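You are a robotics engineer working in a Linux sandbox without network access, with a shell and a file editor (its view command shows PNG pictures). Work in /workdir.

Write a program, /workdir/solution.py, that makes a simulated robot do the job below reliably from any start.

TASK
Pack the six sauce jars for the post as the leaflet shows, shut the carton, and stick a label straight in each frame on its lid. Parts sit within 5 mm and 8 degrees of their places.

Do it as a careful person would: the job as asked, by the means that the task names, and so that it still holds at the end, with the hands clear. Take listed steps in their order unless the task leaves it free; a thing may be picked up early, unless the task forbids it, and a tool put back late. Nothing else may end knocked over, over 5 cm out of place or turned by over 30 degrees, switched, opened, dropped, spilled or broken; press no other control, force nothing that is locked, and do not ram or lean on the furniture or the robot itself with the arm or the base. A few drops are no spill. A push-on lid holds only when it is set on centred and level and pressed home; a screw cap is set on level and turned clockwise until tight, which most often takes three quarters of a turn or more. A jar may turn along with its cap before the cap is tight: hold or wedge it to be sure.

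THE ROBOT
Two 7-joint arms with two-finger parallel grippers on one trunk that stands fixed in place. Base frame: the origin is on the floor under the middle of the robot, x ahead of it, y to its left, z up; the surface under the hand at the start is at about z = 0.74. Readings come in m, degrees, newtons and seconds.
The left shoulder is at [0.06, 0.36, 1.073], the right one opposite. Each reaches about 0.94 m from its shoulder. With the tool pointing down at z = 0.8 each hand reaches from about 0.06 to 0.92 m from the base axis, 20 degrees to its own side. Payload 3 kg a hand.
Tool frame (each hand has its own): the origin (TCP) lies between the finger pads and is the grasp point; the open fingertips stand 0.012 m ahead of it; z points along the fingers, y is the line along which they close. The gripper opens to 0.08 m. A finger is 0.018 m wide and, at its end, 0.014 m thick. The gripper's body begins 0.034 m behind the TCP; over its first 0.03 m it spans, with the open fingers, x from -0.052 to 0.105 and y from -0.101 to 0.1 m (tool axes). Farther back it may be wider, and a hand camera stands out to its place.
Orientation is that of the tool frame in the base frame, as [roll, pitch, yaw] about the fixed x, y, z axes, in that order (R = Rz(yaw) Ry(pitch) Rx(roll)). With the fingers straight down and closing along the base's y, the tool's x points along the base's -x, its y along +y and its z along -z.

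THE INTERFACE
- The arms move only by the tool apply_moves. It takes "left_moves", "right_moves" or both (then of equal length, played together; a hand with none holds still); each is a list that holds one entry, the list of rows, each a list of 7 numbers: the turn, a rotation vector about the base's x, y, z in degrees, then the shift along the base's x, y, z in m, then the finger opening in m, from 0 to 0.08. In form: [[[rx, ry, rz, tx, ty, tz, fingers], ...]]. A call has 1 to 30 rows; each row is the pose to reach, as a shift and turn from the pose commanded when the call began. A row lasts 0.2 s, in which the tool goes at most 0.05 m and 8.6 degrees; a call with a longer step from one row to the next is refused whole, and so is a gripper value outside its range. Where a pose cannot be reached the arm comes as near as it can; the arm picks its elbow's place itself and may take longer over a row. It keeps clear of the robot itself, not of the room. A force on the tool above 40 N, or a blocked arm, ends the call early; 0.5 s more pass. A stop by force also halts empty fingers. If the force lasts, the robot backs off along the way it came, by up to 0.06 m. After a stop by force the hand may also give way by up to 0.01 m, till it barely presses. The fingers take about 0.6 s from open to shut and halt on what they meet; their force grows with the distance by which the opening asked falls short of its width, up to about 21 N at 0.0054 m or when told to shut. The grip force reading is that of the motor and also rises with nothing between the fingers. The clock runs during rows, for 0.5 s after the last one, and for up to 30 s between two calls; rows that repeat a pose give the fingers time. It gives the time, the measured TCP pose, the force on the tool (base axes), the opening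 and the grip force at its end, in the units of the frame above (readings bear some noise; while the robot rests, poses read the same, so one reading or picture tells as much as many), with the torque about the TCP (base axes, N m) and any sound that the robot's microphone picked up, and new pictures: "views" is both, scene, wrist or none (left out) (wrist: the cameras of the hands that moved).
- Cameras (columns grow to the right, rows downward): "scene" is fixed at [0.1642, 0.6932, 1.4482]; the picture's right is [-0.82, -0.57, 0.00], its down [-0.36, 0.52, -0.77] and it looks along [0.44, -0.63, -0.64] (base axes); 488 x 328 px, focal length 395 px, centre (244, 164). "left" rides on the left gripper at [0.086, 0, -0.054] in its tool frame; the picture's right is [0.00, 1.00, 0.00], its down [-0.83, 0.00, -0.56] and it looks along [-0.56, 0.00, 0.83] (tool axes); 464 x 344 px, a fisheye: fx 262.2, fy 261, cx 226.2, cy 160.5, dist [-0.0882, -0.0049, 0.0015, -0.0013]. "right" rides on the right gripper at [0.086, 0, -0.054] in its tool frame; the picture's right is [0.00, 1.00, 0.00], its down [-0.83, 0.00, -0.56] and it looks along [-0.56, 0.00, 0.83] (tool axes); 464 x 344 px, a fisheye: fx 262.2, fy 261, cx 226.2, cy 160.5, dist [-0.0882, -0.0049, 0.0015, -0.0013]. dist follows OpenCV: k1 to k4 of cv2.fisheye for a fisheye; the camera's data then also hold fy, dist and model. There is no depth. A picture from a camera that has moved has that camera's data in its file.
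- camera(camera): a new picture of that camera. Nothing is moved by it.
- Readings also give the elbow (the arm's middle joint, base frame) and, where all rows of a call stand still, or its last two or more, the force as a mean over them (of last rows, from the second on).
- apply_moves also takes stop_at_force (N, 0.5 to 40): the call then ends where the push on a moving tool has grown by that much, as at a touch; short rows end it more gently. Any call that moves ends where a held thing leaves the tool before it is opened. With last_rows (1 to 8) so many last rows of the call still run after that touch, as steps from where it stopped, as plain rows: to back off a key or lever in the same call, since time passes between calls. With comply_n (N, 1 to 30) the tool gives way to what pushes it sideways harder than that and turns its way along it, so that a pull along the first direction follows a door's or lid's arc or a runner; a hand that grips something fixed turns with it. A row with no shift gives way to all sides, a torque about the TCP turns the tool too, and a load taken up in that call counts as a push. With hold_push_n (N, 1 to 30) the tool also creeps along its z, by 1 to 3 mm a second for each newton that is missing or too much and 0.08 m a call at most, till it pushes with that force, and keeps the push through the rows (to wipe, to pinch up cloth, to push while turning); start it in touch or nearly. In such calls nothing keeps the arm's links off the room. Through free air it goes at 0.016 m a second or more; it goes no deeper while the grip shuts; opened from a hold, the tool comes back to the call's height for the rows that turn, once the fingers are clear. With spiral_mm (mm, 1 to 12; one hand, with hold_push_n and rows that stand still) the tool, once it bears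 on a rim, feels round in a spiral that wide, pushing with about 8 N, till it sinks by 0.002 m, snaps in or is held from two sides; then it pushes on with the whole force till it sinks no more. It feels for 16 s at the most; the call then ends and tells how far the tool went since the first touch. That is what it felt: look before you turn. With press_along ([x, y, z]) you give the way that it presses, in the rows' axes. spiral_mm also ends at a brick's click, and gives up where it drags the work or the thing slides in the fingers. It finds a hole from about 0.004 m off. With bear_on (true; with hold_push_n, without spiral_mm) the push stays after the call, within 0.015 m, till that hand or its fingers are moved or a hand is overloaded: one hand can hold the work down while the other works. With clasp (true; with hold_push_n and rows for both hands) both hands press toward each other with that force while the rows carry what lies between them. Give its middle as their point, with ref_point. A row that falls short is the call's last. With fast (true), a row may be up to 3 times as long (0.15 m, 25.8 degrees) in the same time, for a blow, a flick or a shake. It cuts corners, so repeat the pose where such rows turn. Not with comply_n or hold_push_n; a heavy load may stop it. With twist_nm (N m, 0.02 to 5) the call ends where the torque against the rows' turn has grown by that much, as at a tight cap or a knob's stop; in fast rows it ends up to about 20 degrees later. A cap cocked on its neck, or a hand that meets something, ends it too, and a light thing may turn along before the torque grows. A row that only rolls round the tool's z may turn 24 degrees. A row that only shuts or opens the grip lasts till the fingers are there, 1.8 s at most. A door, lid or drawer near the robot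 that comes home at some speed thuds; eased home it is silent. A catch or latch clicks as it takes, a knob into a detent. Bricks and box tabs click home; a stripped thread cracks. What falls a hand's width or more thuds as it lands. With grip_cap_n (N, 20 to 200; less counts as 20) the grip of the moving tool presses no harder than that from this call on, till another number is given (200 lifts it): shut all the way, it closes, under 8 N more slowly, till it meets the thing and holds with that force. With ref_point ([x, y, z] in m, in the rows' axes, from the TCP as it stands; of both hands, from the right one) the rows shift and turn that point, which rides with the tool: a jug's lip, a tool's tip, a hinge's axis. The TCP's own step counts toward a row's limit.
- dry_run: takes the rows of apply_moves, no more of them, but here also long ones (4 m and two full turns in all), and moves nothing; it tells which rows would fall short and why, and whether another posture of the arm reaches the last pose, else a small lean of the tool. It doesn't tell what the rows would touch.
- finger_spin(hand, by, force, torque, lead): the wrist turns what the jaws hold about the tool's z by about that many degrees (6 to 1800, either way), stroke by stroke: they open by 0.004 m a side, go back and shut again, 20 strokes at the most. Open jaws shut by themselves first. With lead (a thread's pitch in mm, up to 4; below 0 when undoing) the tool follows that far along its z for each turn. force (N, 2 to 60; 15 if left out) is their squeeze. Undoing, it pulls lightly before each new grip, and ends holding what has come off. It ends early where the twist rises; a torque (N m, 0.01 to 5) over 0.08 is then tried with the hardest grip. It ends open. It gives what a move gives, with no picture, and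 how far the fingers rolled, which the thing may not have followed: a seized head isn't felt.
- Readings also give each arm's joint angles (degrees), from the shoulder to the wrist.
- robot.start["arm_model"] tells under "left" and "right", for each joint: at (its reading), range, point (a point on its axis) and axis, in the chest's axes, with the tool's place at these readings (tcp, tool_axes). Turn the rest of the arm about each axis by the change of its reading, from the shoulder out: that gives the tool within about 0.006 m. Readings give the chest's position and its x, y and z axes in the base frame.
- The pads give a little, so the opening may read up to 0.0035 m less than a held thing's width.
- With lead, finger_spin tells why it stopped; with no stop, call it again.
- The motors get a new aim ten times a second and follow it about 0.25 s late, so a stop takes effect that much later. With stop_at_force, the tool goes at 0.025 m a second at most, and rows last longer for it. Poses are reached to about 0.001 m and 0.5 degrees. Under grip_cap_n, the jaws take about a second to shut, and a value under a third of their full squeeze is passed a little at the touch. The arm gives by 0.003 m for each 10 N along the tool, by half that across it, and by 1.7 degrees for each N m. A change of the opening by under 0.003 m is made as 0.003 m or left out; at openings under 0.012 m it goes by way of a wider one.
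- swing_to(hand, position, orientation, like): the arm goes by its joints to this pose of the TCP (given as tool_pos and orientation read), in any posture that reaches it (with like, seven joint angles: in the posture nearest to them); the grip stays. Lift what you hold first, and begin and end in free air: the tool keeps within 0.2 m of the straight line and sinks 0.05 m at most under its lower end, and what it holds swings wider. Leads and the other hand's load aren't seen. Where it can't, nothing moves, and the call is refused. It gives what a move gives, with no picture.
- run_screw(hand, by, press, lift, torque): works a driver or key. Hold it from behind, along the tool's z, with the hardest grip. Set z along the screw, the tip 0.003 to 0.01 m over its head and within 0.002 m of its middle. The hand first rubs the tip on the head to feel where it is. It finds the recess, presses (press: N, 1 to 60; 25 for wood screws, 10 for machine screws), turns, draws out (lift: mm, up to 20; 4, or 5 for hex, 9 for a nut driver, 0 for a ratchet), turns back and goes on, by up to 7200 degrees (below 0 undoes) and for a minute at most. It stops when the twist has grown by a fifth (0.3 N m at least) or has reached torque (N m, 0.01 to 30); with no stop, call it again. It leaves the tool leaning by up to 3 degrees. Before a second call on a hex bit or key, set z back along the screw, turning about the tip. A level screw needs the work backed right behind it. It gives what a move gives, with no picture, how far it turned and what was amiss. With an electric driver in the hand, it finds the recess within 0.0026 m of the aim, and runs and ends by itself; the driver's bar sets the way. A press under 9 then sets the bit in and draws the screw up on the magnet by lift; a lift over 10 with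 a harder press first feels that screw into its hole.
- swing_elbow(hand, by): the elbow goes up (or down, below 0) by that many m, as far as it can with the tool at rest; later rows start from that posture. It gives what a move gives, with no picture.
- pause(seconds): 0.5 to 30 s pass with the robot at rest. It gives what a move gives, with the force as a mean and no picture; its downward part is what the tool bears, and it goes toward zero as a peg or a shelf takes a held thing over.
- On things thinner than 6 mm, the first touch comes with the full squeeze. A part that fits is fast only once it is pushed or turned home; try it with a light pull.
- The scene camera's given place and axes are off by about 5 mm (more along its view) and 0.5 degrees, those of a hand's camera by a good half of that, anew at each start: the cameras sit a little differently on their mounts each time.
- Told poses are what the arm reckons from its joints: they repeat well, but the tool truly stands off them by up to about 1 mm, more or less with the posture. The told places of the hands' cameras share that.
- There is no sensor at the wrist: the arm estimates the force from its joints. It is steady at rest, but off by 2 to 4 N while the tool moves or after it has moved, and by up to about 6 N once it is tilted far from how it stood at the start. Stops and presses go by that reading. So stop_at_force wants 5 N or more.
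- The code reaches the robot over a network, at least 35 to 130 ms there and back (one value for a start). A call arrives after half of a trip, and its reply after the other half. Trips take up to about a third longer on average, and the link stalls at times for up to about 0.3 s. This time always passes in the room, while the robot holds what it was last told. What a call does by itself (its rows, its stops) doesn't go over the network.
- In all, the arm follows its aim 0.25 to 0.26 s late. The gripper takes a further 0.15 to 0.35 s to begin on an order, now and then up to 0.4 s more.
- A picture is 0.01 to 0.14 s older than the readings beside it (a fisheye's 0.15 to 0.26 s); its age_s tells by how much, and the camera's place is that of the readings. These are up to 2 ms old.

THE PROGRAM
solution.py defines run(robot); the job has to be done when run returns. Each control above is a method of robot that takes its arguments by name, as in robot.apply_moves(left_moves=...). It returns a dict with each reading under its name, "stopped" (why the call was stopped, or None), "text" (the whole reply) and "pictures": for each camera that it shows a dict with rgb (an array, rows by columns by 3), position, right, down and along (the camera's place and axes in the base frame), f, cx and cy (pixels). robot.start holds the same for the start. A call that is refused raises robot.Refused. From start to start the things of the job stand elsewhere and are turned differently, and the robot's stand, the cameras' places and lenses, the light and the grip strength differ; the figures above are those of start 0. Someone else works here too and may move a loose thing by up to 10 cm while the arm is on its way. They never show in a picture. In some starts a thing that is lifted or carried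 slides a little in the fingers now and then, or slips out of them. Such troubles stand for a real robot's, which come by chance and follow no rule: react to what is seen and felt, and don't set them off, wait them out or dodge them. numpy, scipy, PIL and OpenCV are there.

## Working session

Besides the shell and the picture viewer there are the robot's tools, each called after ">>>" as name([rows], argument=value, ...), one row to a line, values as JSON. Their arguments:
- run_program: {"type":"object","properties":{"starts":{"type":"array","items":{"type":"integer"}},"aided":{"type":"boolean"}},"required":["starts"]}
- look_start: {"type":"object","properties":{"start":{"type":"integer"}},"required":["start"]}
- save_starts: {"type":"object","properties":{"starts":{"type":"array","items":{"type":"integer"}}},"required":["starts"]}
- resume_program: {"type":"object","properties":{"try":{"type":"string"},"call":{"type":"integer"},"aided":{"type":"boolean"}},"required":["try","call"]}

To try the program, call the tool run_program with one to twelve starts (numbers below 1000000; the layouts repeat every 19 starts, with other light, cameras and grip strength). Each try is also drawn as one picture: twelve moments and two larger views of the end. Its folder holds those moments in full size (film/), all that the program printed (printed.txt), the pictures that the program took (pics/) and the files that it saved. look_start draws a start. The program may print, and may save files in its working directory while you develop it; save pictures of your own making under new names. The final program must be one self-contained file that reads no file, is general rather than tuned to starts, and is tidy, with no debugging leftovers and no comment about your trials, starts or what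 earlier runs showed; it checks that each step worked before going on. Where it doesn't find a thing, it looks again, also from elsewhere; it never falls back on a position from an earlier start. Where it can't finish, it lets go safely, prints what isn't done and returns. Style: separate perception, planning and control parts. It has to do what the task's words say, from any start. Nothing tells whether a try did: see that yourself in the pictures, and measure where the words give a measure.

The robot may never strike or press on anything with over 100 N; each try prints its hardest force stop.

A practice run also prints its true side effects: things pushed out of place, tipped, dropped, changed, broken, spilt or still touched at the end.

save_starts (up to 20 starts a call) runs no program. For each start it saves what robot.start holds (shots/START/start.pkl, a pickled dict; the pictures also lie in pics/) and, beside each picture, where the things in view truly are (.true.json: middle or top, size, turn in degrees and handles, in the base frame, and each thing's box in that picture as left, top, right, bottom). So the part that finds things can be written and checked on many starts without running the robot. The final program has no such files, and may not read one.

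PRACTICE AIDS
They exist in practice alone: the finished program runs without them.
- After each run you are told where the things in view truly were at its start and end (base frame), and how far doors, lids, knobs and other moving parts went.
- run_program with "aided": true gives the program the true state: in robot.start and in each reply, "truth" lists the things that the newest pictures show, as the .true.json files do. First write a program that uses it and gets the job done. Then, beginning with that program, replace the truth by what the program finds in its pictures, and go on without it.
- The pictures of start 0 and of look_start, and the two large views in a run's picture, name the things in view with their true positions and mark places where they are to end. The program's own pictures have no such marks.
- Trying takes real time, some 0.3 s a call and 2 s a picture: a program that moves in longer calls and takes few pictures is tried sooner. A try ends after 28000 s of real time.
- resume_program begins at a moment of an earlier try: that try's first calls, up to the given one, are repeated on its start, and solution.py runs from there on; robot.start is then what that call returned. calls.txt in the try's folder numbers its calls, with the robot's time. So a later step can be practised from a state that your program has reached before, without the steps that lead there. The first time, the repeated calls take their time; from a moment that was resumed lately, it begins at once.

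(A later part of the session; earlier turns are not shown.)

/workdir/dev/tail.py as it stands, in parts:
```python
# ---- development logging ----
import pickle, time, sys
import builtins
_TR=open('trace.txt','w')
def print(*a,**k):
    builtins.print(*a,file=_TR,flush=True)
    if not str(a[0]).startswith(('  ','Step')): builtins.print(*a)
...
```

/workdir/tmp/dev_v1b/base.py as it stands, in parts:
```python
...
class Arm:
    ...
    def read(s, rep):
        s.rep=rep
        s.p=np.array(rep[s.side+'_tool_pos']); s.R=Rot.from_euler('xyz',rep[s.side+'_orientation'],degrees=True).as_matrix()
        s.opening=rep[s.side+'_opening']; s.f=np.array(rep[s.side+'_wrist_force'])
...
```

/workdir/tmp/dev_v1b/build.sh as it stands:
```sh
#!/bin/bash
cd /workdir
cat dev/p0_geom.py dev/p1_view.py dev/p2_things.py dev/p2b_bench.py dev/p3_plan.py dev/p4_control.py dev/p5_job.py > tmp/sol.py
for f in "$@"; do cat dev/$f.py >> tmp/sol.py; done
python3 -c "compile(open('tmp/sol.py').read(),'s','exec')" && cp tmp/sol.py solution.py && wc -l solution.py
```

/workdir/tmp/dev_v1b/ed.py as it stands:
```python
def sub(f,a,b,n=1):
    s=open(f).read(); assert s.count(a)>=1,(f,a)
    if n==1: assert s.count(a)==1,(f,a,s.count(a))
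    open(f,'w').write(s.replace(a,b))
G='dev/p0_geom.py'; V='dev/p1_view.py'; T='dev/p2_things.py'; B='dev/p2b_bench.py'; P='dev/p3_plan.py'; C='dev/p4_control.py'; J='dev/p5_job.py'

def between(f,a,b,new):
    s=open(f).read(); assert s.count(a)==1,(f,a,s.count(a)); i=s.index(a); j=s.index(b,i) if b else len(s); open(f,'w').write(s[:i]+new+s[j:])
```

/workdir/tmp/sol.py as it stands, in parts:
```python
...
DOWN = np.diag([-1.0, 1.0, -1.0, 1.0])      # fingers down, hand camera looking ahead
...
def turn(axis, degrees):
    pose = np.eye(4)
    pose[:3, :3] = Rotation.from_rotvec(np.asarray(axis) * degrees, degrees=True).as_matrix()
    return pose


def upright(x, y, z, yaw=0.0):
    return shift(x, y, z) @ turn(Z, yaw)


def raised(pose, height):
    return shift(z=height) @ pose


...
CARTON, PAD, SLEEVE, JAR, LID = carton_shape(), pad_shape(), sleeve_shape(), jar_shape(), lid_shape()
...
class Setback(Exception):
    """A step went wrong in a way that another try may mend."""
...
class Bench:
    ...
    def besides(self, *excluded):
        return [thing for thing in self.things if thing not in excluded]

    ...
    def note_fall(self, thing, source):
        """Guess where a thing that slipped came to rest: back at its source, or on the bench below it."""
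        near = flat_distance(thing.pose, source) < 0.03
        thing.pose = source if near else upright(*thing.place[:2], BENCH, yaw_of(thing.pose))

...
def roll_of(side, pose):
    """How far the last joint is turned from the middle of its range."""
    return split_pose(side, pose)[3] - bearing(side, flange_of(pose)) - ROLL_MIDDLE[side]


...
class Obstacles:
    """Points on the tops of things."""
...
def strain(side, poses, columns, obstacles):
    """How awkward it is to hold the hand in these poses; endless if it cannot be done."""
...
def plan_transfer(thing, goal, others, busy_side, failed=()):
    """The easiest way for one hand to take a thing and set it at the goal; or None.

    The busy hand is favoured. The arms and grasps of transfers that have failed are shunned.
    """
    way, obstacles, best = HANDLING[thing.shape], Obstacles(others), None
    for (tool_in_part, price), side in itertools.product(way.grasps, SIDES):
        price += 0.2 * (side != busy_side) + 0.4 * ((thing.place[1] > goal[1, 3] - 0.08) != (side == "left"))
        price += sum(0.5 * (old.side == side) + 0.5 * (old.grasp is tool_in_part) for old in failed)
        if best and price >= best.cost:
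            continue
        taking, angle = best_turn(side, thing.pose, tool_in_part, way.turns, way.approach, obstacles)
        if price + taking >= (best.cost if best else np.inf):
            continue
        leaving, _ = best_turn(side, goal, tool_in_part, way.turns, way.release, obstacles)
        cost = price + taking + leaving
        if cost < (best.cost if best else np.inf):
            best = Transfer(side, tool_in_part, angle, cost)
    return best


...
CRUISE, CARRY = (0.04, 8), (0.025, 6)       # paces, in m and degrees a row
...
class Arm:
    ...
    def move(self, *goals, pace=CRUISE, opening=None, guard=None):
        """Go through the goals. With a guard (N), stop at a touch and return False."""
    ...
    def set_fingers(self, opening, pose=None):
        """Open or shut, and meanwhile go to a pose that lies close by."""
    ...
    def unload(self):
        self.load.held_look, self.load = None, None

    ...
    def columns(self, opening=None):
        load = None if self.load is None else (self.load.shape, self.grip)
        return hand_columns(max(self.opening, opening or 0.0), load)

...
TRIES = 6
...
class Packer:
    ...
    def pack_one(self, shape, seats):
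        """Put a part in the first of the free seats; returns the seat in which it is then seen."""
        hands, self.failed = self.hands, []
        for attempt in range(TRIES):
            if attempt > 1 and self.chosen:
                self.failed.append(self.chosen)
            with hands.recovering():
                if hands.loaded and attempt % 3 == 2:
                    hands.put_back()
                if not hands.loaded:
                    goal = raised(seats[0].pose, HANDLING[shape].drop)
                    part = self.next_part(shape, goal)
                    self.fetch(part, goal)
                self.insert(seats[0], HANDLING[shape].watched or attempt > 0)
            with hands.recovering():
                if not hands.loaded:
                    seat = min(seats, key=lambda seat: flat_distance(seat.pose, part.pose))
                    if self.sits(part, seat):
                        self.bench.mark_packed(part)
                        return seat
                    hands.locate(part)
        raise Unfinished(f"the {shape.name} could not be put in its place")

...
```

View /workdir/runs/045_start111/film.png

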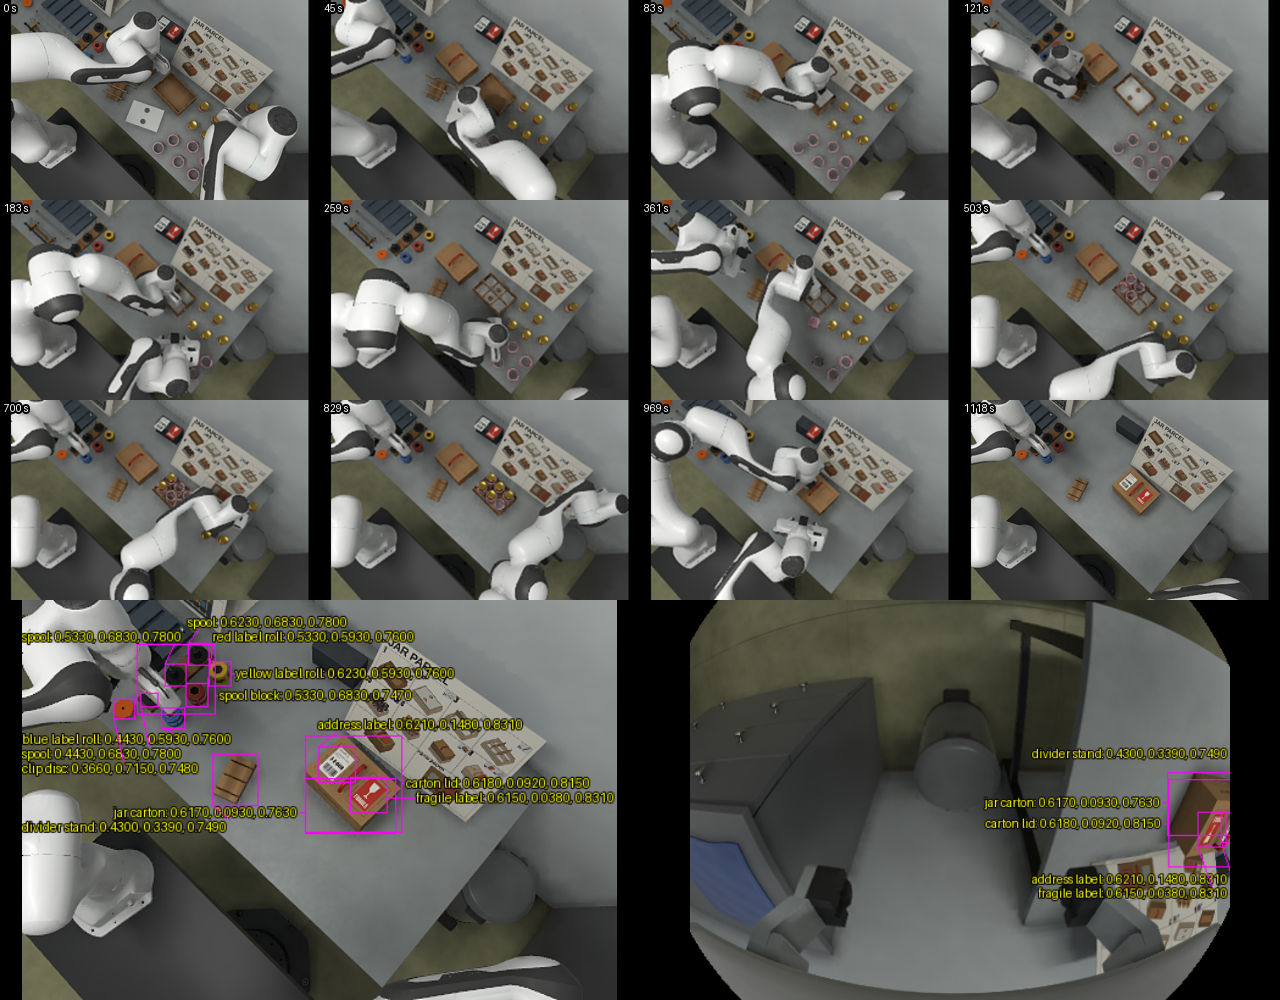

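```bash
cd /workdir && cat > tmp/e.py <<'EOF'
exec(open('dev/ed.py').read())
sub(P,'''        price += sum(0.5 * (old.side == side) + 0.5 * (old.grasp is tool_in_part) for old in failed)
''','''        price += 0.5 * sum(old.side == side for old in failed) ** 2
        price += 0.5 * sum(old.grasp is tool_in_part for old in failed)
''')
sub(J,'''        hands, self.failed = self.hands, []
        for attempt in range(TRIES):
''','''        hands, self.failed = self.hands, []
        for attempt in range(2 * TRIES):
''')
sub('dev/tail.py',"import pickle, time, sys\n","import pickle, time, sys, warnings\nwarnings.simplefilter('ignore')\n")
EOF
python3 tmp/e.py && cat > dev/xf.py <<'EOF'

# fault injection for practice: topple one sleeve and two jars
_CNT={}
_fetch0=Packer.fetch
def _fetch(self,part,goal):
    _fetch0(self,part,goal)
    k=_CNT[part.shape]=_CNT.get(part.shape,0)+1
    if (part.shape is SLEEVE and k==2) or (part.shape is JAR and k in (1,5)):
        arm=self.hands.busy; print('  INJECT',part.shape.name)
        up=raised(arm.aim,0.065 if part.shape is JAR else 0.085)
        arm.move(up,pace=CARRY)
        ang=36 if part.shape is JAR else 55
        opts=[upright(*up[:3,3],a)@turn(Y,ang)@DOWN for a in range(0,360,30)]
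        O=Obstacles(self.bench.besides(part))
        best=min(opts,key=lambda p:strain(arm.side,[p],arm.columns(),O)+abs(roll_of(arm.side,p)-roll_of(arm.side,up))/300)
        arm.move(raised(up,0.03),raised(best,0.03),best,pace=CARRY)
        arm.set_fingers(0.08); arm.robot.pause(seconds=2); _T['n']+=1
        arm.move(raised(best,0.03),raised(up,0.03),pace=CARRY) if arm.load is None else None
        self.bench.note_fall(part,arm.source); arm.unload()
        arm.move(raised(best,0.03),raised(up,0.03),pace=CARRY)
        raise Setback('INJECTED drop')
Packer.fetch=_fetch
EOF
sed -i '/if arm.load is None else None/d' dev/xf.py; dev/build.sh && (python3 dev/t9.py 0 1 2 3 4 5 6 7 8 9 > tmp/o0.txt & python3 dev/t9.py 10 11 12 13 14 15 16 17 18 > tmp/o1.txt; wait); cat tmp/o0.txt tmp/o1.txt | grep -c "NONE\|NOROUTE\|None"; cat tmp/o0.txt tmp/o1.txt | cut -c1-260; dev/build.sh tail xf
```

```text
1996 solution.py
0
 0 |foa l23/6(0,14) |lon l7/21(50,33) |sho l7/16(28,33) l8/8(28,30) |net r18/8 r18/8 r27/8 r22/8 r13/8 r83/8 |sau r26/3 r27/3 r26/3 r27/3 r31/3 r99/3 |lid l46/22 (60, 0) (60, 0) 22s
 1 |foa l3/7(0,15) |lon l7/18(-50,33) |sho l5/16(28,30) l8/16(28,30) |net r13/8 r29/8 r9/8 r30/8 r27/8 r84/8 |sau r22/3 r26/3 r27/3 r31/3 r99/3 r9/2t8 |lid l64/22 (55, 0) (55, 0) 20s
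 2 |foa l34/6(0,14) |lon l7/18(-50,33)V |sho l7/16(28,33) l8/8(-28,30) |net l10/8 l31/8 l16/8 r18/8 r31/8 r14/8 |sau l19/2t8 l23/3 r12/2t16 r21/3 r31/3 r78/3 |lid l66/22 (60, 0) (60, 0) 23s
 3 |foa l25/6(0,14) |lon l8/17(-14,30) |sho l8/11(-28,30) l8/11(-28,30) |net l13/8 r13/8 r26/8 r31/8 r29/8 r83/8 |sau r16/2t8 r27/3 r27/3 r19/3 r31/3 r40/3 |lid l46/22 (60, 0) (60, 0) 25s
 4 |foa l22/6(0,14) |lon l8/18(0,30) |sho l8/10(-28,30) l8/14(28,30) |net r18/8 r22/8 r12/8 r30/7t8 r31/8 r79/7t8 |sau l30/3 r16/3 r27/3 r21/3 r27/3 r56/3 |lid l95/22 (60, 0) (60, 0) 22s
 5 |foa l3/7(0,15) |lon l7/21(50,33) |sho r7/14(-28,33) r8/11(-28,30) |net r18/8 r30/8 r31/8 r9/8 r12/8 r57/6t24 |sau r16/3 r25/3 r24/3 r16/3 r31/3 r99/3 |lid l54/22 (60, 0) (60, 0) 25s
 6 |foa l30/6(0,14) |lon l7/21(0,33) |sho l8/16(28,30) l8/16(28,30) |net r12/8 r25/8 r9/8 r30/8 r23/8 r64/7t8 |sau r22/3 r27/3 r26/3 r31/3 r99/3 r34/3 |lid l55/22 (60, 0) (60, 0) 20s
 7 |foa r17/6(0,14) |lon l9/14(68,30) |sho l8/11(-40,30) r11/11(-28,33) |net r13/8 r31/8 r12/8 r31/8 r13/8 r64/7t8 |sau r18/2t8 r27/3 r10/3 r25/3 r31/3 r99/3 |lid l44/22 (60, 0) (60, 0) 26s
 8 |foa l3/7(0,15) |lon l7/18(0,33) |sho l8/11(-28,30) l8/8(-28,30) |net l16/8 l31/8 l18/8 l49/8 l21/8 r73/8 |sau l23/3 r18/2t16 l16/2t8 r34/2t16 r99/2t16 r7/2t32V |lid l44/22 (60, 0) (60, 0) 18s
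 9 |foa l22/6(0,14) |lon l9/14(-68,30) |sho l8/16(28,30) l8/14(28,30) |net l18/8 l31/8 l26/8 r31/8 r22/7 r70/8 |sau l22/3 l11/3 l17/3 r27/3 r28/3 r97/3 |lid l67/22 (60, 0) (60, 0) 28s
10 |foa l15/6(0,14) |lon l7/21(0,33) |sho l8/16(28,30) l8/16(28,30) |net r18/8 r31/8 r9/8 r28/8 r13/8 r70/8 |sau r23/3 r22/3 r15/3 r27/3 r28/3 r99/3 |lid l87/22 (60, 0) (60, 0) 23s
11 |foa l4/6(0,14) |lon l7/21(0,33) |sho l8/16(-28,30) l8/15(-28,30) |net r15/8 r28/8 r16/8 r28/8 r13/8 r80/8 |sau r26/3 r12/3 r27/3 r27/3 r85/3 r21/3 |lid l53/22 (60, 0) (60, 0) 21s
12 |foa l3/7(0,15) |lon l7/21(0,33) |sho l8/12(-28,30) l8/8(28,30) |net r20/8 r9/8 r25/8 r31/8 r13/8 r77/8 |sau r17/3 r21/3 r14/3 r27/3 r31/3 r99/3 |lid l50/22 (60, 0) (60, 0) 20s
13 |foa l11/6(0,14) |lon l9/13(68,30) |sho l8/16(28,30) l8/16(-28,30) |net l9/8 r31/8 r13/8 r23/8 r8/8 r13/8 |sau r25/3 r25/3 r23/3 r31/3 r31/3 r99/3 |lid l66/22 (60, 0) (60, -16) 24s
14 |foa l23/6(0,14) |lon l9/14(68,30) |sho l8/16(28,30) l8/11(40,30) |net r13/8 r31/8 r18/8 r21/6t16 r35/8 r90/6t16 |sau r27/3 r22/3 r23/3 r27/3 r30/3 r21/3 |lid l66/22 (60, 0) (60, 0) 21s
15 |foa l23/6(0,14) |lon l7/21(14,33) |sho l7/14(28,33) l8/8(-28,30) |net l9/8 r24/8 r13/8 r46/8 r31/8 r88/8 |sau l17/3 r24/3 r27/3 r37/3 r36/3 r30/3 |lid l57/22 (60, 0) (60, 0) 24s
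16 |foa l17/6(0,14) |lon l6/21(-28,33) |sho l8/12(-40,30) l8/16(-28,30) |net l18/8 r13/8 r31/8 r24/8 r31/8 r95/8 |sau r16/2t8 r27/3 r29/3 r21/3 r99/3 r10/2t16H174 |lid l67/22 (60, 0) (60, -8) 24s
17 |foa l22/6(0,14) |lon l7/18(-28,33)V |sho l7/14(28,33) l8/16(28,30) |net r16/8 r13/8 r25/8 r22/8 r31/8 r83/8 |sau r18/3 r27/3 r27/3 r31/3 r99/3 r10/3 |lid l46/22 (60, 0) (60, 0) 19s
18 |foa l3/7(0,15) |lon l9/14(-68,30) |sho l8/11(-28,30) l8/8(-28,30) |net l15/8 r9/8 l35/8 r31/8 r13/8 r83/8 |sau r12/2t16 r27/3 r15/2t8 r28/3 r48/3 r99/3 |lid l44/22 (60, 0) (60, 0) 19s
2115 solution.py
```

>>> run_program(starts=[133,135,136,138,139,141,143,145,147,150], aided=true)

```text
start 133: the program ran to its end; ended at 762 s after 358 calls; force stops 0; side effects: none; picture: runs/046_start133/film.png
truly, at the start (base frame, m): jar carton middle [0.654, -0.001, 0.763], turned -90.0 degrees; foam pad middle [0.455, 0.018, 0.745], turned -100.0 degrees; long divider middle [0.535, 0.299, 0.764], turned -101.0 degrees; short divider middle [0.493, 0.307, 0.764], turned -101.0 degrees; short divider middle [0.452, 0.315, 0.764], turned -101.0 degrees; net sleeve middle [0.396, -0.159, 0.764], turned 85.0 degrees; sauce jar middle [0.586, -0.164, 0.775], turned -130.0 degrees; net sleeve middle [0.418, -0.246, 0.764], turned 107.0 degrees; sauce jar middle [0.59, -0.252, 0.775], turned -111.0 degrees; net sleeve middle [0.418, -0.33, 0.764], turned 124.0 degrees; sauce jar middle [0.586, -0.343, 0.775], turned -97.0 degrees; net sleeve middle [0.497, -0.129, 0.764], turned 118.0 degrees; sauce jar middle [0.698, -0.167, 0.775], turned -67.0 degrees; net sleeve middle [0.501, -0.212, 0.764], turned 170.0 degrees; sauce jar middle [0.708, -0.243, 0.775], turned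 -36.0 degrees; net sleeve middle [0.516, -0.337, 0.764], turned -172.0 degrees
truly, at the end (base frame, m): jar carton middle [0.655, -0.004, 0.763], turned -89.0 degrees; foam pad middle [0.656, -0.005, 0.749], turned -90.0 degrees; long divider middle [0.655, -0.004, 0.771], turned -90.0 degrees; short divider middle [0.655, 0.027, 0.771], turned 0.0 degrees; short divider middle [0.655, -0.035, 0.771], turned 0.0 degrees; net sleeve middle [0.623, 0.058, 0.778], turned 24.0 degrees; sauce jar middle [0.686, 0.059, 0.789], turned -115.0 degrees; net sleeve middle [0.625, -0.004, 0.778], turned 110.0 degrees; sauce jar middle [0.687, -0.002, 0.789], turned -63.0 degrees; net sleeve middle [0.626, -0.068, 0.778], turned 170.0 degrees; sauce jar middle [0.586, -0.343, 0.775], turned -97.0 degrees; net sleeve middle [0.686, 0.059, 0.778], turned 0.0 degrees; sauce jar middle [0.699, -0.15, 0.762], turned 0.0 degrees; net sleeve middle [0.687, -0.002, 0.778], turned 113.0 degrees; sauce jar middle [0.623, 0.058, 0.789], turned -35.0 degrees; net sleeve middle [0.688, -0.066, 0.778], turned -127.0 degrees
Setback: INJECTED drop.
Setback: INJECTED drop.
Setback: INJECTED drop.
Not done: the jars and what follows, as the sauce jar cannot be found.
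cpu 117.89610023

start 135: the program ran to its end; ended at 1192 s after 462 calls; force stops 0; side effects: jp jar3 is still touched; picture: runs/046_start135/film.png
truly, at the start (base frame, m): jar carton middle [0.713, 0.096, 0.763], turned -95.0 degrees; foam pad middle [0.516, 0.138, 0.745], turned 19.0 degrees; long divider middle [0.537, 0.365, 0.764], turned -88.0 degrees; short divider middle [0.495, 0.364, 0.764], turned -88.0 degrees; short divider middle [0.453, 0.362, 0.764], turned -88.0 degrees; net sleeve middle [0.447, -0.027, 0.764], turned -41.0 degrees; sauce jar middle [0.646, -0.059, 0.775], turned -145.0 degrees; net sleeve middle [0.421, -0.134, 0.764], turned 24.0 degrees; sauce jar middle [0.611, -0.154, 0.775], turned -109.0 degrees; net sleeve middle [0.527, -0.24, 0.764], turned 11.0 degrees; sauce jar middle [0.615, -0.234, 0.775], turned -96.0 degrees; net sleeve middle [0.545, -0.069, 0.764], turned -172.0 degrees; sauce jar middle [0.76, -0.051, 0.775], turned -83.0 degrees; net sleeve middle [0.512, -0.156, 0.764], turned 45.0 degrees; sauce jar middle [0.689, -0.165, 0.775], turned -45.0 degrees; net sleeve middle [0.823, -0.22, 0.764], turned -137.0 degrees
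truly, at the end (base frame, m): jar carton middle [0.713, 0.093, 0.763], turned -94.0 degrees; foam pad middle [0.712, 0.093, 0.749], turned -94.0 degrees; long divider middle [0.713, 0.093, 0.771], turned -94.0 degrees; short divider middle [0.715, 0.124, 0.771], turned -4.0 degrees; short divider middle [0.711, 0.062, 0.771], turned -5.0 degrees; net sleeve middle [0.686, 0.158, 0.778], turned 19.0 degrees; sauce jar middle [0.75, 0.154, 0.789], turned -134.0 degrees; net sleeve middle [0.74, 0.029, 0.778], turned 83.0 degrees; sauce jar middle [0.744, 0.09, 0.789], turned -113.0 degrees; net sleeve middle [0.678, 0.032, 0.778], turned 53.0 degrees; sauce jar middle [0.628, -0.226, 0.762], turned -59.0 degrees; net sleeve middle [0.749, 0.154, 0.778], turned -161.0 degrees; sauce jar middle [0.497, -0.158, 0.972], turned 69.0 degrees; net sleeve middle [0.744, 0.09, 0.778], turned -4.0 degrees; sauce jar middle [0.687, 0.159, 0.789], turned 41.0 degrees; net sleeve middle [0.682, 0.096, 0.778], turned -158.0 degrees
Setback: INJECTED drop.
Setback: INJECTED drop.
Setback: INJECTED drop.
Setback: the sauce jar is no longer under the hand.
Setback: the sauce jar is no longer under the hand.
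Setback: the sauce jar is no longer under the hand.
Setback: the sauce jar is no longer under the hand.
Setback: the sauce jar is no longer under the hand.
Setback: a pose was out of reach.
Setback: the hand cannot bring the sauce jar to its place.
Setback: the hand cannot bring the sauce jar to its place.
Setback: a pose was out of reach.
Setback: the hand cannot bring the sauce jar to its place.
Setback: the hand cannot bring the sauce jar to its place.
Setback: a pose was out of reach.
Setback: a pose was out of reach.
Setback: a pose was out of reach.
Setback: a pose was out of reach.
Setback: a pose was out of reach.
Setback: a pose was out of reach.
Setback: a pose was out of reach.
Not done: the jars and what follows, as the sauce jar could not be put in its place.
cpu 343.483964745

start 136: the program ran to its end; ended at 1142 s after 454 calls; force stops 0; side effects: none; picture: runs/046_start136/film.png
truly, at the start (base frame, m): jar carton middle [0.658, 0.06, 0.763], turned -94.0 degrees; foam pad middle [0.448, 0.055, 0.745], turned -98.0 degrees; long divider middle [0.492, 0.264, 0.764], turned -127.0 degrees; short divider middle [0.459, 0.29, 0.764], turned -127.0 degrees; short divider middle [0.425, 0.315, 0.764], turned -127.0 degrees; net sleeve middle [0.399, -0.101, 0.764], turned -93.0 degrees; sauce jar middle [0.585, -0.103, 0.775], turned -146.0 degrees; net sleeve middle [0.391, -0.182, 0.764], turned -40.0 degrees; sauce jar middle [0.578, -0.184, 0.775], turned -96.0 degrees; net sleeve middle [0.413, -0.273, 0.764], turned 128.0 degrees; sauce jar middle [0.735, -0.276, 0.775], turned -97.0 degrees; net sleeve middle [0.498, -0.092, 0.764], turned -125.0 degrees; sauce jar middle [0.713, -0.109, 0.775], turned -54.0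 degrees; net sleeve middle [0.495, -0.181, 0.764], turned 144.0 degrees; sauce jar middle [0.73, -0.206, 0.775], turned -30.0 degrees; net sleeve middle [0.547, -0.305, 0.764], turned 3.0 degrees
truly, at the end (base frame, m): jar carton middle [0.658, 0.058, 0.763], turned -93.0 degrees; foam pad middle [0.658, 0.057, 0.749], turned -93.0 degrees; long divider middle [0.658, 0.058, 0.771], turned 86.0 degrees; short divider middle [0.66, 0.089, 0.771], turned 176.0 degrees; short divider middle [0.656, 0.027, 0.771], turned 176.0 degrees; net sleeve middle [0.689, 0.057, 0.778], turned -49.0 degrees; sauce jar middle [0.447, 0.051, 0.762], turned -144.0 degrees; net sleeve middle [0.627, 0.06, 0.778], turned -57.0 degrees; sauce jar middle [0.631, 0.123, 0.789], turned -54.0 degrees; net sleeve middle [0.624, -0.002, 0.778], turned 155.0 degrees; sauce jar middle [0.628, 0.06, 0.789], turned -56.0 degrees; net sleeve middle [0.694, 0.119, 0.778], turned -84.0 degrees; sauce jar middle [0.695, 0.12, 0.789], turned -13.0 degrees; net sleeve middle [0.631, 0.122, 0.778], turned 129.0 degrees; sauce jar middle [0.69, 0.057, 0.789], turned -48.0 degrees; net sleeve middle [0.687, -0.006, 0.778], turned 66.0 degrees
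Setback: a pose was out of reach.
Setback: INJECTED drop.
Setback: INJECTED drop.
Setback: a pose was out of reach.
Setback: the hand cannot bring the sauce jar to its place.
Setback: a pose was out of reach.
Setback: the hand cannot bring the sauce jar to its place.
Setback: the hand cannot bring the sauce jar to its place.
Setback: a move was refused (row 1 steps farther than a row can; nothing moved).
Setback: the hand cannot bring the sauce jar to its place.
Setback: the hand cannot bring the sauce jar to its place.
Setback: a move was refused (row 1 steps farther than a row can; nothing moved).
Setback: the hand cannot bring the sauce jar to its place.
Setback: the hand cannot bring the sauce jar to its place.
Setback: a move was refused (row 1 steps farther than a row can; nothing moved).
Not done: the jars and what follows, as the sauce jar could not be put in its place.
cpu 341.151379814

start 138: the program ran to its end; ended at 1223 s after 534 calls; force stops 0; side effects: none; picture: runs/046_start138/film.png
truly, at the start (base frame, m): jar carton middle [0.56, 0.106, 0.763], turned -89.0 degrees; foam pad middle [0.403, 0.077, 0.745], turned -95.0 degrees; long divider middle [0.385, 0.38, 0.764], turned -90.0 degrees; short divider middle [0.343, 0.38, 0.764], turned -90.0 degrees; short divider middle [0.301, 0.38, 0.764], turned -90.0 degrees; net sleeve middle [0.29, -0.066, 0.764], turned 90.0 degrees; sauce jar middle [0.538, -0.063, 0.775], turned -95.0 degrees; net sleeve middle [0.315, -0.142, 0.764], turned 88.0 degrees; sauce jar middle [0.496, -0.188, 0.775], turned -88.0 degrees; net sleeve middle [0.259, -0.228, 0.764], turned -28.0 degrees; sauce jar middle [0.486, -0.266, 0.775], turned -64.0 degrees; net sleeve middle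 [0.407, -0.224, 0.764], turned -82.0 degrees; sauce jar middle [0.618, -0.051, 0.775], turned -83.0 degrees; net sleeve middle [0.405, -0.124, 0.764], turned 136.0 degrees; sauce jar middle [0.59, -0.17, 0.775], turned 97.0 degrees; net sleeve middle [0.672, -0.235, 0.764], turned 52.0 degrees
truly, at the end (base frame, m): jar carton middle [0.561, 0.104, 0.763], turned -88.0 degrees; carton lid middle [0.562, 0.105, 0.815], turned -88.0 degrees; address label middle [0.561, 0.162, 0.831], turned -88.0 degrees; fragile label middle [0.566, 0.051, 0.831], turned -88.0 degrees; divider stand middle [0.343, 0.38, 0.749], turned -90.0 degrees; spool middle [0.393, 0.683, 0.78], turned -90.0 degrees; spool block middle [0.483, 0.683, 0.747], turned -90.0 degrees; label feeder middle [0.718, 0.448, 0.782], turned -118.0 degrees
Setback: INJECTED drop.
Setback: the sauce jar slipped out of the fingers.
Setback: INJECTED drop.
The parcel is packed, shut and labelled.
cpu 227.298772948

start 139: the program ran to its end; ended at 504 s after 244 calls; force stops 1, the hardest at 40 N; side effects: none; picture: runs/046_start139/film.png
truly, at the start (base frame, m): jar carton middle [0.615, -0.028, 0.763], turned -111.0 degrees; foam pad middle [0.381, -0.056, 0.745], turned -93.0 degrees; long divider middle [0.454, 0.157, 0.764], turned -82.0 degrees; short divider middle [0.413, 0.152, 0.764], turned -82.0 degrees; short divider middle [0.371, 0.146, 0.764], turned -82.0 degrees; net sleeve middle [0.351, -0.228, 0.764], turned 134.0 degrees; sauce jar middle [0.68, -0.2, 0.775], turned -16.0 degrees; net sleeve middle [0.455, -0.38, 0.764], turned -11.0 degrees; sauce jar middle [0.532, -0.291, 0.775], turned 8.0 degrees; net sleeve middle [0.363, -0.351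, 0.764], turned 119.0 degrees; sauce jar middle [0.553, -0.394, 0.775], turned 145.0 degrees; net sleeve middle [0.465, -0.202, 0.764], turned 6.0 degrees; sauce jar middle [0.751, -0.383, 0.775], turned 59.0 degrees; net sleeve middle [0.452, -0.296, 0.764], turned 158.0 degrees; sauce jar middle [0.673, -0.27, 0.775], turned -75.0 degrees; net sleeve middle [0.575, -0.202, 0.764], turned 93.0 degrees
truly, at the end (base frame, m): jar carton middle [0.614, -0.031, 0.763], turned -110.0 degrees; foam pad middle [0.613, -0.032, 0.749], turned -111.0 degrees; long divider middle [0.614, -0.031, 0.771], turned -111.0 degrees; short divider middle [0.625, -0.002, 0.771], turned -21.0 degrees; short divider middle [0.603, -0.06, 0.771], turned -21.0 degrees; net sleeve middle [0.643, -0.043, 0.778], turned 175.0 degrees; sauce jar middle [0.68, -0.2, 0.775], turned -16.0 degrees; net sleeve middle [0.584, -0.019, 0.778], turned 13.0 degrees; sauce jar middle [0.532, -0.291, 0.775], turned 8.0 degrees; net sleeve middle [0.622, -0.101, 0.778], turned -168.0 degrees; sauce jar middle [0.553, -0.394, 0.775], turned 145.0 degrees; net sleeve middle [0.512, -0.132, 0.767], turned -123.0 degrees; sauce jar middle [0.751, -0.383, 0.775], turned 59.0 degrees; net sleeve middle [0.607, 0.038, 0.778], turned -178.0 degrees; sauce jar middle [0.673, -0.27, 0.775], turned -75.0 degrees; net sleeve middle [0.666, 0.017, 0.778], turned 57.0 degrees
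Setback: INJECTED drop.
Setback: the net sleeve slipped out of the fingers.
Not done: the net sleeves and what follows, as no hand can bring the net sleeve to its place.
cpu 62.72874071

start 141: the program ran to its end; ended at 1620 s after 672 calls; force stops 0; side effects: none; picture: runs/046_start141/film.png
truly, at the start (base frame, m): jar carton middle [0.735, 0.109, 0.763], turned -91.0 degrees; foam pad middle [0.565, 0.115, 0.745], turned -94.0 degrees; long divider middle [0.547, 0.37, 0.764], turned -70.0 degrees; short divider middle [0.508, 0.356, 0.764], turned -70.0 degrees; short divider middle [0.468, 0.341, 0.764], turned -70.0 degrees; net sleeve middle [0.52, -0.043, 0.764], turned -4.0 degrees; sauce jar middle [0.922, -0.202, 0.775], turned -33.0 degrees; net sleeve middle [0.462, -0.188, 0.764], turned 94.0 degrees; sauce jar middle [0.682, -0.137, 0.775], turned -108.0 degrees; net sleeve middle [0.43, -0.043, 0.764], turned 170.0 degrees; sauce jar middle [0.638, -0.213, 0.775], turned -154.0 degrees; net sleeve middle [0.625, -0.05, 0.764], turned -118.0 degrees; sauce jar middle [0.718, -0.049, 0.775], turned 82.0 degrees; net sleeve middle [0.551, -0.14, 0.764], turned 143.0 degrees; sauce jar middle [0.801, -0.101, 0.775], turned -134.0 degrees; net sleeve middle [0.543, -0.24, 0.764], turned 173.0 degrees
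truly, at the end (base frame, m): jar carton middle [0.733, 0.107, 0.763], turned -90.0 degrees; carton lid middle [0.732, 0.109, 0.815], turned -90.0 degrees; address label middle [0.732, 0.164, 0.831], turned -90.0 degrees; fragile label middle [0.732, 0.053, 0.831], turned -89.0 degrees; leaflet middle [0.96, 0.068, 0.873], turned -94.0 degrees; label feeder middle [0.929, 0.398, 0.782], turned -71.0 degrees; divider stand middle [0.508, 0.356, 0.749], turned -69.0 degrees
Setback: INJECTED drop.
Setback: INJECTED drop.
Setback: INJECTED drop.
Setback: a pose was out of reach.
Setback: the hand cannot bring the sauce jar to its place.
Setback: a pose was out of reach.
Setback: the hand cannot bring the sauce jar to its place.
Setback: the hand cannot bring the sauce jar to its place.
Setback: a pose was out of reach.
Setback: the hand cannot bring the sauce jar to its place.
Setback: the hand cannot bring the sauce jar to its place.
Setback: the sauce jar is no longer under the hand.
Setback: a pose was out of reach.
Setback: a pose was out of reach.
Setback: a pose was out of reach.
Setback: a pose was out of reach.
Setback: a pose was out of reach.
Setback: a pose was out of reach.
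Setback: a pose was out of reach.
Setback: a pose was out of reach.
Not done: the fragile label is not seen straight in its frame.
cpu 332.623662176

start 143: the program ran to its end; ended at 1435 s after 552 calls; force stops 0; side effects: none; picture: runs/046_start143/film.png
truly, at the start (base frame, m): jar carton middle [0.607, 0.062, 0.763], turned -91.0 degrees; foam pad middle [0.416, 0.097, 0.745], turned -106.0 degrees; long divider middle [0.476, 0.314, 0.764], turned -81.0 degrees; short divider middle [0.434, 0.307, 0.764], turned -81.0 degrees; short divider middle [0.393, 0.301, 0.764], turned -81.0 degrees; net sleeve middle [0.357, -0.066, 0.764], turned 93.0 degrees; sauce jar middle [0.536, -0.104, 0.775], turned -159.0 degrees; net sleeve middle [0.35, -0.185, 0.764], turned 109.0 degrees; sauce jar middle [0.529, -0.249, 0.775], turned 90.0 degrees; net sleeve middle [0.364, -0.272, 0.764], turned 111.0 degrees; sauce jar middle [0.523, -0.311, 0.775], turned -88.0 degrees; net sleeve middle [0.441, -0.064, 0.764], turned 152.0 degrees; sauce jar middle [0.618, -0.166, 0.775], turned 13.0 degrees; net sleeve middle [0.442, -0.169, 0.764], turned 135.0 degrees; sauce jar middle [0.69, -0.256, 0.775], turned -3.0 degrees; net sleeve middle [0.442, -0.257, 0.764], turned -175.0 degrees
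truly, at the end (base frame, m): jar carton middle [0.609, 0.06, 0.763], turned -89.0 degrees; foam pad middle [0.607, 0.059, 0.749], turned -89.0 degrees; long divider middle [0.609, 0.06, 0.771], turned -89.0 degrees; short divider middle [0.609, 0.091, 0.771], turned 0.0 degrees; short divider middle [0.608, 0.029, 0.771], turned 0.0 degrees; net sleeve middle [0.579, -0.003, 0.778], turned -179.0 degrees; sauce jar middle [0.64, -0.003, 0.789], turned 122.0 degrees; net sleeve middle [0.64, 0.06, 0.778], turned 135.0 degrees; sauce jar middle [0.578, 0.122, 0.789], turned 91.0 degrees; net sleeve middle [0.64, -0.003, 0.778], turned -176.0 degrees; sauce jar middle [0.578, 0.061, 0.789], turned -43.0 degrees; net sleeve middle [0.639, 0.123, 0.778], turned 135.0 degrees; sauce jar middle [0.64, 0.123, 0.789], turned 29.0 degrees; net sleeve middle [0.577, 0.122, 0.778], turned 91.0 degrees; sauce jar middle [0.355, -0.081, 0.762], turned 91.0 degrees; net sleeve middle [0.578, 0.061, 0.778], turned -112.0 degrees
Setback: INJECTED drop.
Setback: the net sleeve is no longer under the hand.
Setback: the net sleeve is no longer under the hand.
Setback: INJECTED drop.
Setback: INJECTED drop.
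Setback: a pose was out of reach.
Setback: the hand cannot bring the sauce jar to its place.
Setback: a pose was out of reach.
Setback: the hand cannot bring the sauce jar to its place.
Setback: the hand cannot bring the sauce jar to its place.
Setback: a pose was out of reach.
Setback: the hand cannot bring the sauce jar to its place.
Setback: the hand cannot bring the sauce jar to its place.
Setback: a pose was out of reach.
Setback: the hand cannot bring the sauce jar to its place.
Setback: the hand cannot bring the sauce jar to its place.
Setback: a pose was out of reach.
Not done: the jars and what follows, as the sauce jar could not be put in its place.
cpu 418.892685335

start 145: the program ran to its end; ended at 589 s after 293 calls; force stops 1, the hardest at 40 N; side effects: none; picture: runs/046_start145/film.png
truly, at the start (base frame, m): jar carton middle [0.645, -0.059, 0.763], turned -89.0 degrees; foam pad middle [0.472, 0.028, 0.745], turned -78.0 degrees; long divider middle [0.522, 0.247, 0.764], turned -89.0 degrees; short divider middle [0.48, 0.246, 0.764], turned -89.0 degrees; short divider middle [0.438, 0.245, 0.764], turned -89.0 degrees; net sleeve middle [0.386, -0.167, 0.764], turned 58.0 degrees; sauce jar middle [0.598, -0.215, 0.775], turned -140.0 degrees; net sleeve middle [0.407, -0.25, 0.764], turned 102.0 degrees; sauce jar middle [0.634, -0.318, 0.775], turned -38.0 degrees; net sleeve middle [0.43, -0.348, 0.764], turned 91.0 degrees; sauce jar middle [0.581, -0.389, 0.775], turned -80.0 degrees; net sleeve middle [0.503, -0.207, 0.764], turned 161.0 degrees; sauce jar middle [0.683, -0.207, 0.775], turned 32.0 degrees; net sleeve middle [0.543, -0.296, 0.764], turned 88.0 degrees; sauce jar middle [0.715, -0.285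, 0.775], turned 24.0 degrees; net sleeve middle [0.5, -0.373, 0.764], turned 177.0 degrees
truly, at the end (base frame, m): jar carton middle [0.647, -0.061, 0.763], turned -87.0 degrees; foam pad middle [0.645, -0.062, 0.749], turned -87.0 degrees; long divider middle [0.647, -0.061, 0.771], turned -88.0 degrees; short divider middle [0.645, -0.03, 0.771], turned 2.0 degrees; short divider middle [0.647, -0.092, 0.771], turned 2.0 degrees; net sleeve middle [0.612, 0.0, 0.778], turned 2.0 degrees; sauce jar middle [0.602, -0.215, 0.775], turned -141.0 degrees; net sleeve middle [0.678, -0.059, 0.778], turned 136.0 degrees; sauce jar middle [0.634, -0.318, 0.775], turned -38.0 degrees; net sleeve middle [0.618, -0.126, 0.778], turned 138.0 degrees; sauce jar middle [0.581, -0.389, 0.775], turned -80.0 degrees; net sleeve middle [0.675, 0.003, 0.778], turned -177.0 degrees; sauce jar middle [0.681, -0.198, 0.772], turned 28.0 degrees; net sleeve middle [0.616, -0.063, 0.778], turned 85.0 degrees; sauce jar middle [0.715, -0.285, 0.775], turned 24.0 degrees; net sleeve middle [0.68, -0.122, 0.778], turned -88.0 degrees
Setback: INJECTED drop.
Setback: the hand met something on its way.
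Setback: INJECTED drop.
Not done: the jars and what follows, as the sauce jar cannot be found.
cpu 71.93165154

start 147: the program ran to its end; ended at 1636 s after 664 calls; force stops 1, the hardest at 40 N; side effects: none; picture: runs/046_start147/film.png
truly, at the start (base frame, m): jar carton middle [0.545, 0.011, 0.763], turned -95.0 degrees; foam pad middle [0.35, 0.026, 0.745], turned -90.0 degrees; long divider middle [0.402, 0.253, 0.764], turned -84.0 degrees; short divider middle [0.36, 0.248, 0.764], turned -84.0 degrees; short divider middle [0.318, 0.244, 0.764], turned -84.0 degrees; net sleeve middle [0.306, -0.127, 0.764], turned 90.0 degrees; sauce jar middle [0.485, -0.15, 0.775], turned -144.0 degrees; net sleeve middle [0.289, -0.223, 0.764], turned -4.0 degrees; sauce jar middle [0.602, -0.35, 0.775], turned 1.0 degrees; net sleeve middle [0.308, -0.322, 0.764], turned 116.0 degrees; sauce jar middle [0.527, -0.351, 0.775], turned -88.0 degrees; net sleeve middle [0.398, -0.165, 0.764], turned 150.0 degrees; sauce jar middle [0.586, -0.162, 0.775], turned 107.0 degrees; net sleeve middle [0.395, -0.245, 0.764], turned 97.0 degrees; sauce jar middle [0.615, -0.26, 0.775], turned -147.0 degrees; net sleeve middle [0.414, -0.338, 0.764], turned 178.0 degrees
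truly, at the end (base frame, m): jar carton middle [0.548, 0.008, 0.763], turned -94.0 degrees; carton lid middle [0.548, 0.008, 0.815], turned -93.0 degrees; address label middle [0.553, 0.063, 0.831], turned -93.0 degrees; fragile label middle [0.546, -0.046, 0.831], turned -93.0 degrees; blue label roll middle [0.393, 0.493, 0.76], turned -10.0 degrees; spool middle [0.393, 0.583, 0.78], turned -90.0 degrees; red label roll middle [0.483, 0.493, 0.76], turned -90.0 degrees; spool middle [0.483, 0.583, 0.78], turned -90.0 degrees; spool block middle [0.483, 0.583, 0.747], turned -90.0 degrees; spool middle [0.573, 0.583, 0.78], turned -90.0 degrees; clip disc middle [0.316, 0.615, 0.748], turned 90.0 degrees; divider stand middle [0.36, 0.248, 0.749], turned -84.0 degrees; locking bar middle [0.405, 0.805, 0.746], turned -89.0 degrees; dispenser base middle [0.533, 0.805, 0.763], turned -90.0 degrees
Setback: INJECTED drop.
Setback: INJECTED drop.
Setback: INJECTED drop.
Setback: the sauce jar is no longer under the hand.
Setback: the sauce jar is no longer under the hand.
Setback: a pose was out of reach.
Setback: the hand cannot bring the sauce jar to its place.
Setback: the hand cannot bring the sauce jar to its place.
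Setback: a pose was out of reach.
Setback: the hand cannot bring the sauce jar to its place.
Setback: the sauce jar is no longer under the hand.
Setback: a pose was out of reach.
Setback: the hand cannot bring the sauce jar to its place.
Setback: the sauce jar is no longer under the hand.
Setback: the sauce jar slipped out of the fingers.
The parcel is packed, shut and labelled.
cpu 451.129025219

start 150: the program ran to its end; ended at 726 s after 332 calls; force stops 0; side effects: none; picture: runs/046_start150/film.png
truly, at the start (base frame, m): jar carton middle [0.612, 0.005, 0.763], turned -82.0 degrees; foam pad middle [0.408, 0.027, 0.745], turned 69.0 degrees; long divider middle [0.467, 0.29, 0.764], turned -100.0 degrees; short divider middle [0.425, 0.297, 0.764], turned -100.0 degrees; short divider middle [0.384, 0.304, 0.764], turned -100.0 degrees; net sleeve middle [0.347, -0.162, 0.764], turned -107.0 degrees; sauce jar middle [0.556, -0.162, 0.775], turned -135.0 degrees; net sleeve middle [0.368, -0.246, 0.764], turned 107.0 degrees; sauce jar middle [0.538, -0.251, 0.775], turned -116.0 degrees; net sleeve middle [0.368, -0.33, 0.764], turned 124.0 degrees; sauce jar middle [0.567, -0.326, 0.775], turned 145.0 degrees; net sleeve middle [0.459, -0.132, 0.764], turned 160.0 degrees; sauce jar middle [0.773, -0.327, 0.775], turned -116.0 degrees; net sleeve middle [0.456, -0.231, 0.764], turned 151.0 degrees; sauce jar middle [0.638, -0.202, 0.775], turned -52.0 degrees; net sleeve middle [0.451, -0.326, 0.764], turned -179.0 degrees
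truly, at the end (base frame, m): jar carton middle [0.615, 0.003, 0.763], turned -81.0 degrees; foam pad middle [0.614, 0.001, 0.749], turned 99.0 degrees; long divider middle [0.614, 0.004, 0.771], turned -81.0 degrees; short divider middle [0.61, 0.034, 0.771], turned 9.0 degrees; short divider middle [0.619, -0.028, 0.771], turned 8.0 degrees; net sleeve middle [0.569, 0.062, 0.778], turned -146.0 degrees; sauce jar middle [0.582, 0.053, 0.822], turned -126.0 degrees; net sleeve middle [0.646, 0.009, 0.778], turned 163.0 degrees; sauce jar middle [0.538, -0.251, 0.775], turned -116.0 degrees; net sleeve middle [0.594, -0.064, 0.778], turned 179.0 degrees; sauce jar middle [0.567, -0.326, 0.775], turned 145.0 degrees; net sleeve middle [0.637, 0.074, 0.778], turned 167.0 degrees; sauce jar middle [0.773, -0.327, 0.775], turned -116.0 degrees; net sleeve middle [0.583, -0.002, 0.778], turned 167.0 degrees; sauce jar middle [0.638, -0.202, 0.775], turned -52.0 degrees; net sleeve middle [0.655, -0.053, 0.778], turned -82.0 degrees
Setback: INJECTED drop.
Setback: the net sleeve cannot be seen over its place.
Setback: the net sleeve is not where the hand can take it.
Setback: the sauce jar slipped out of the fingers.
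Setback: the sauce jar slipped out of the fingers.
Not done: the jars and what follows, as the sauce jar cannot be found.
cpu 95.284237831
```

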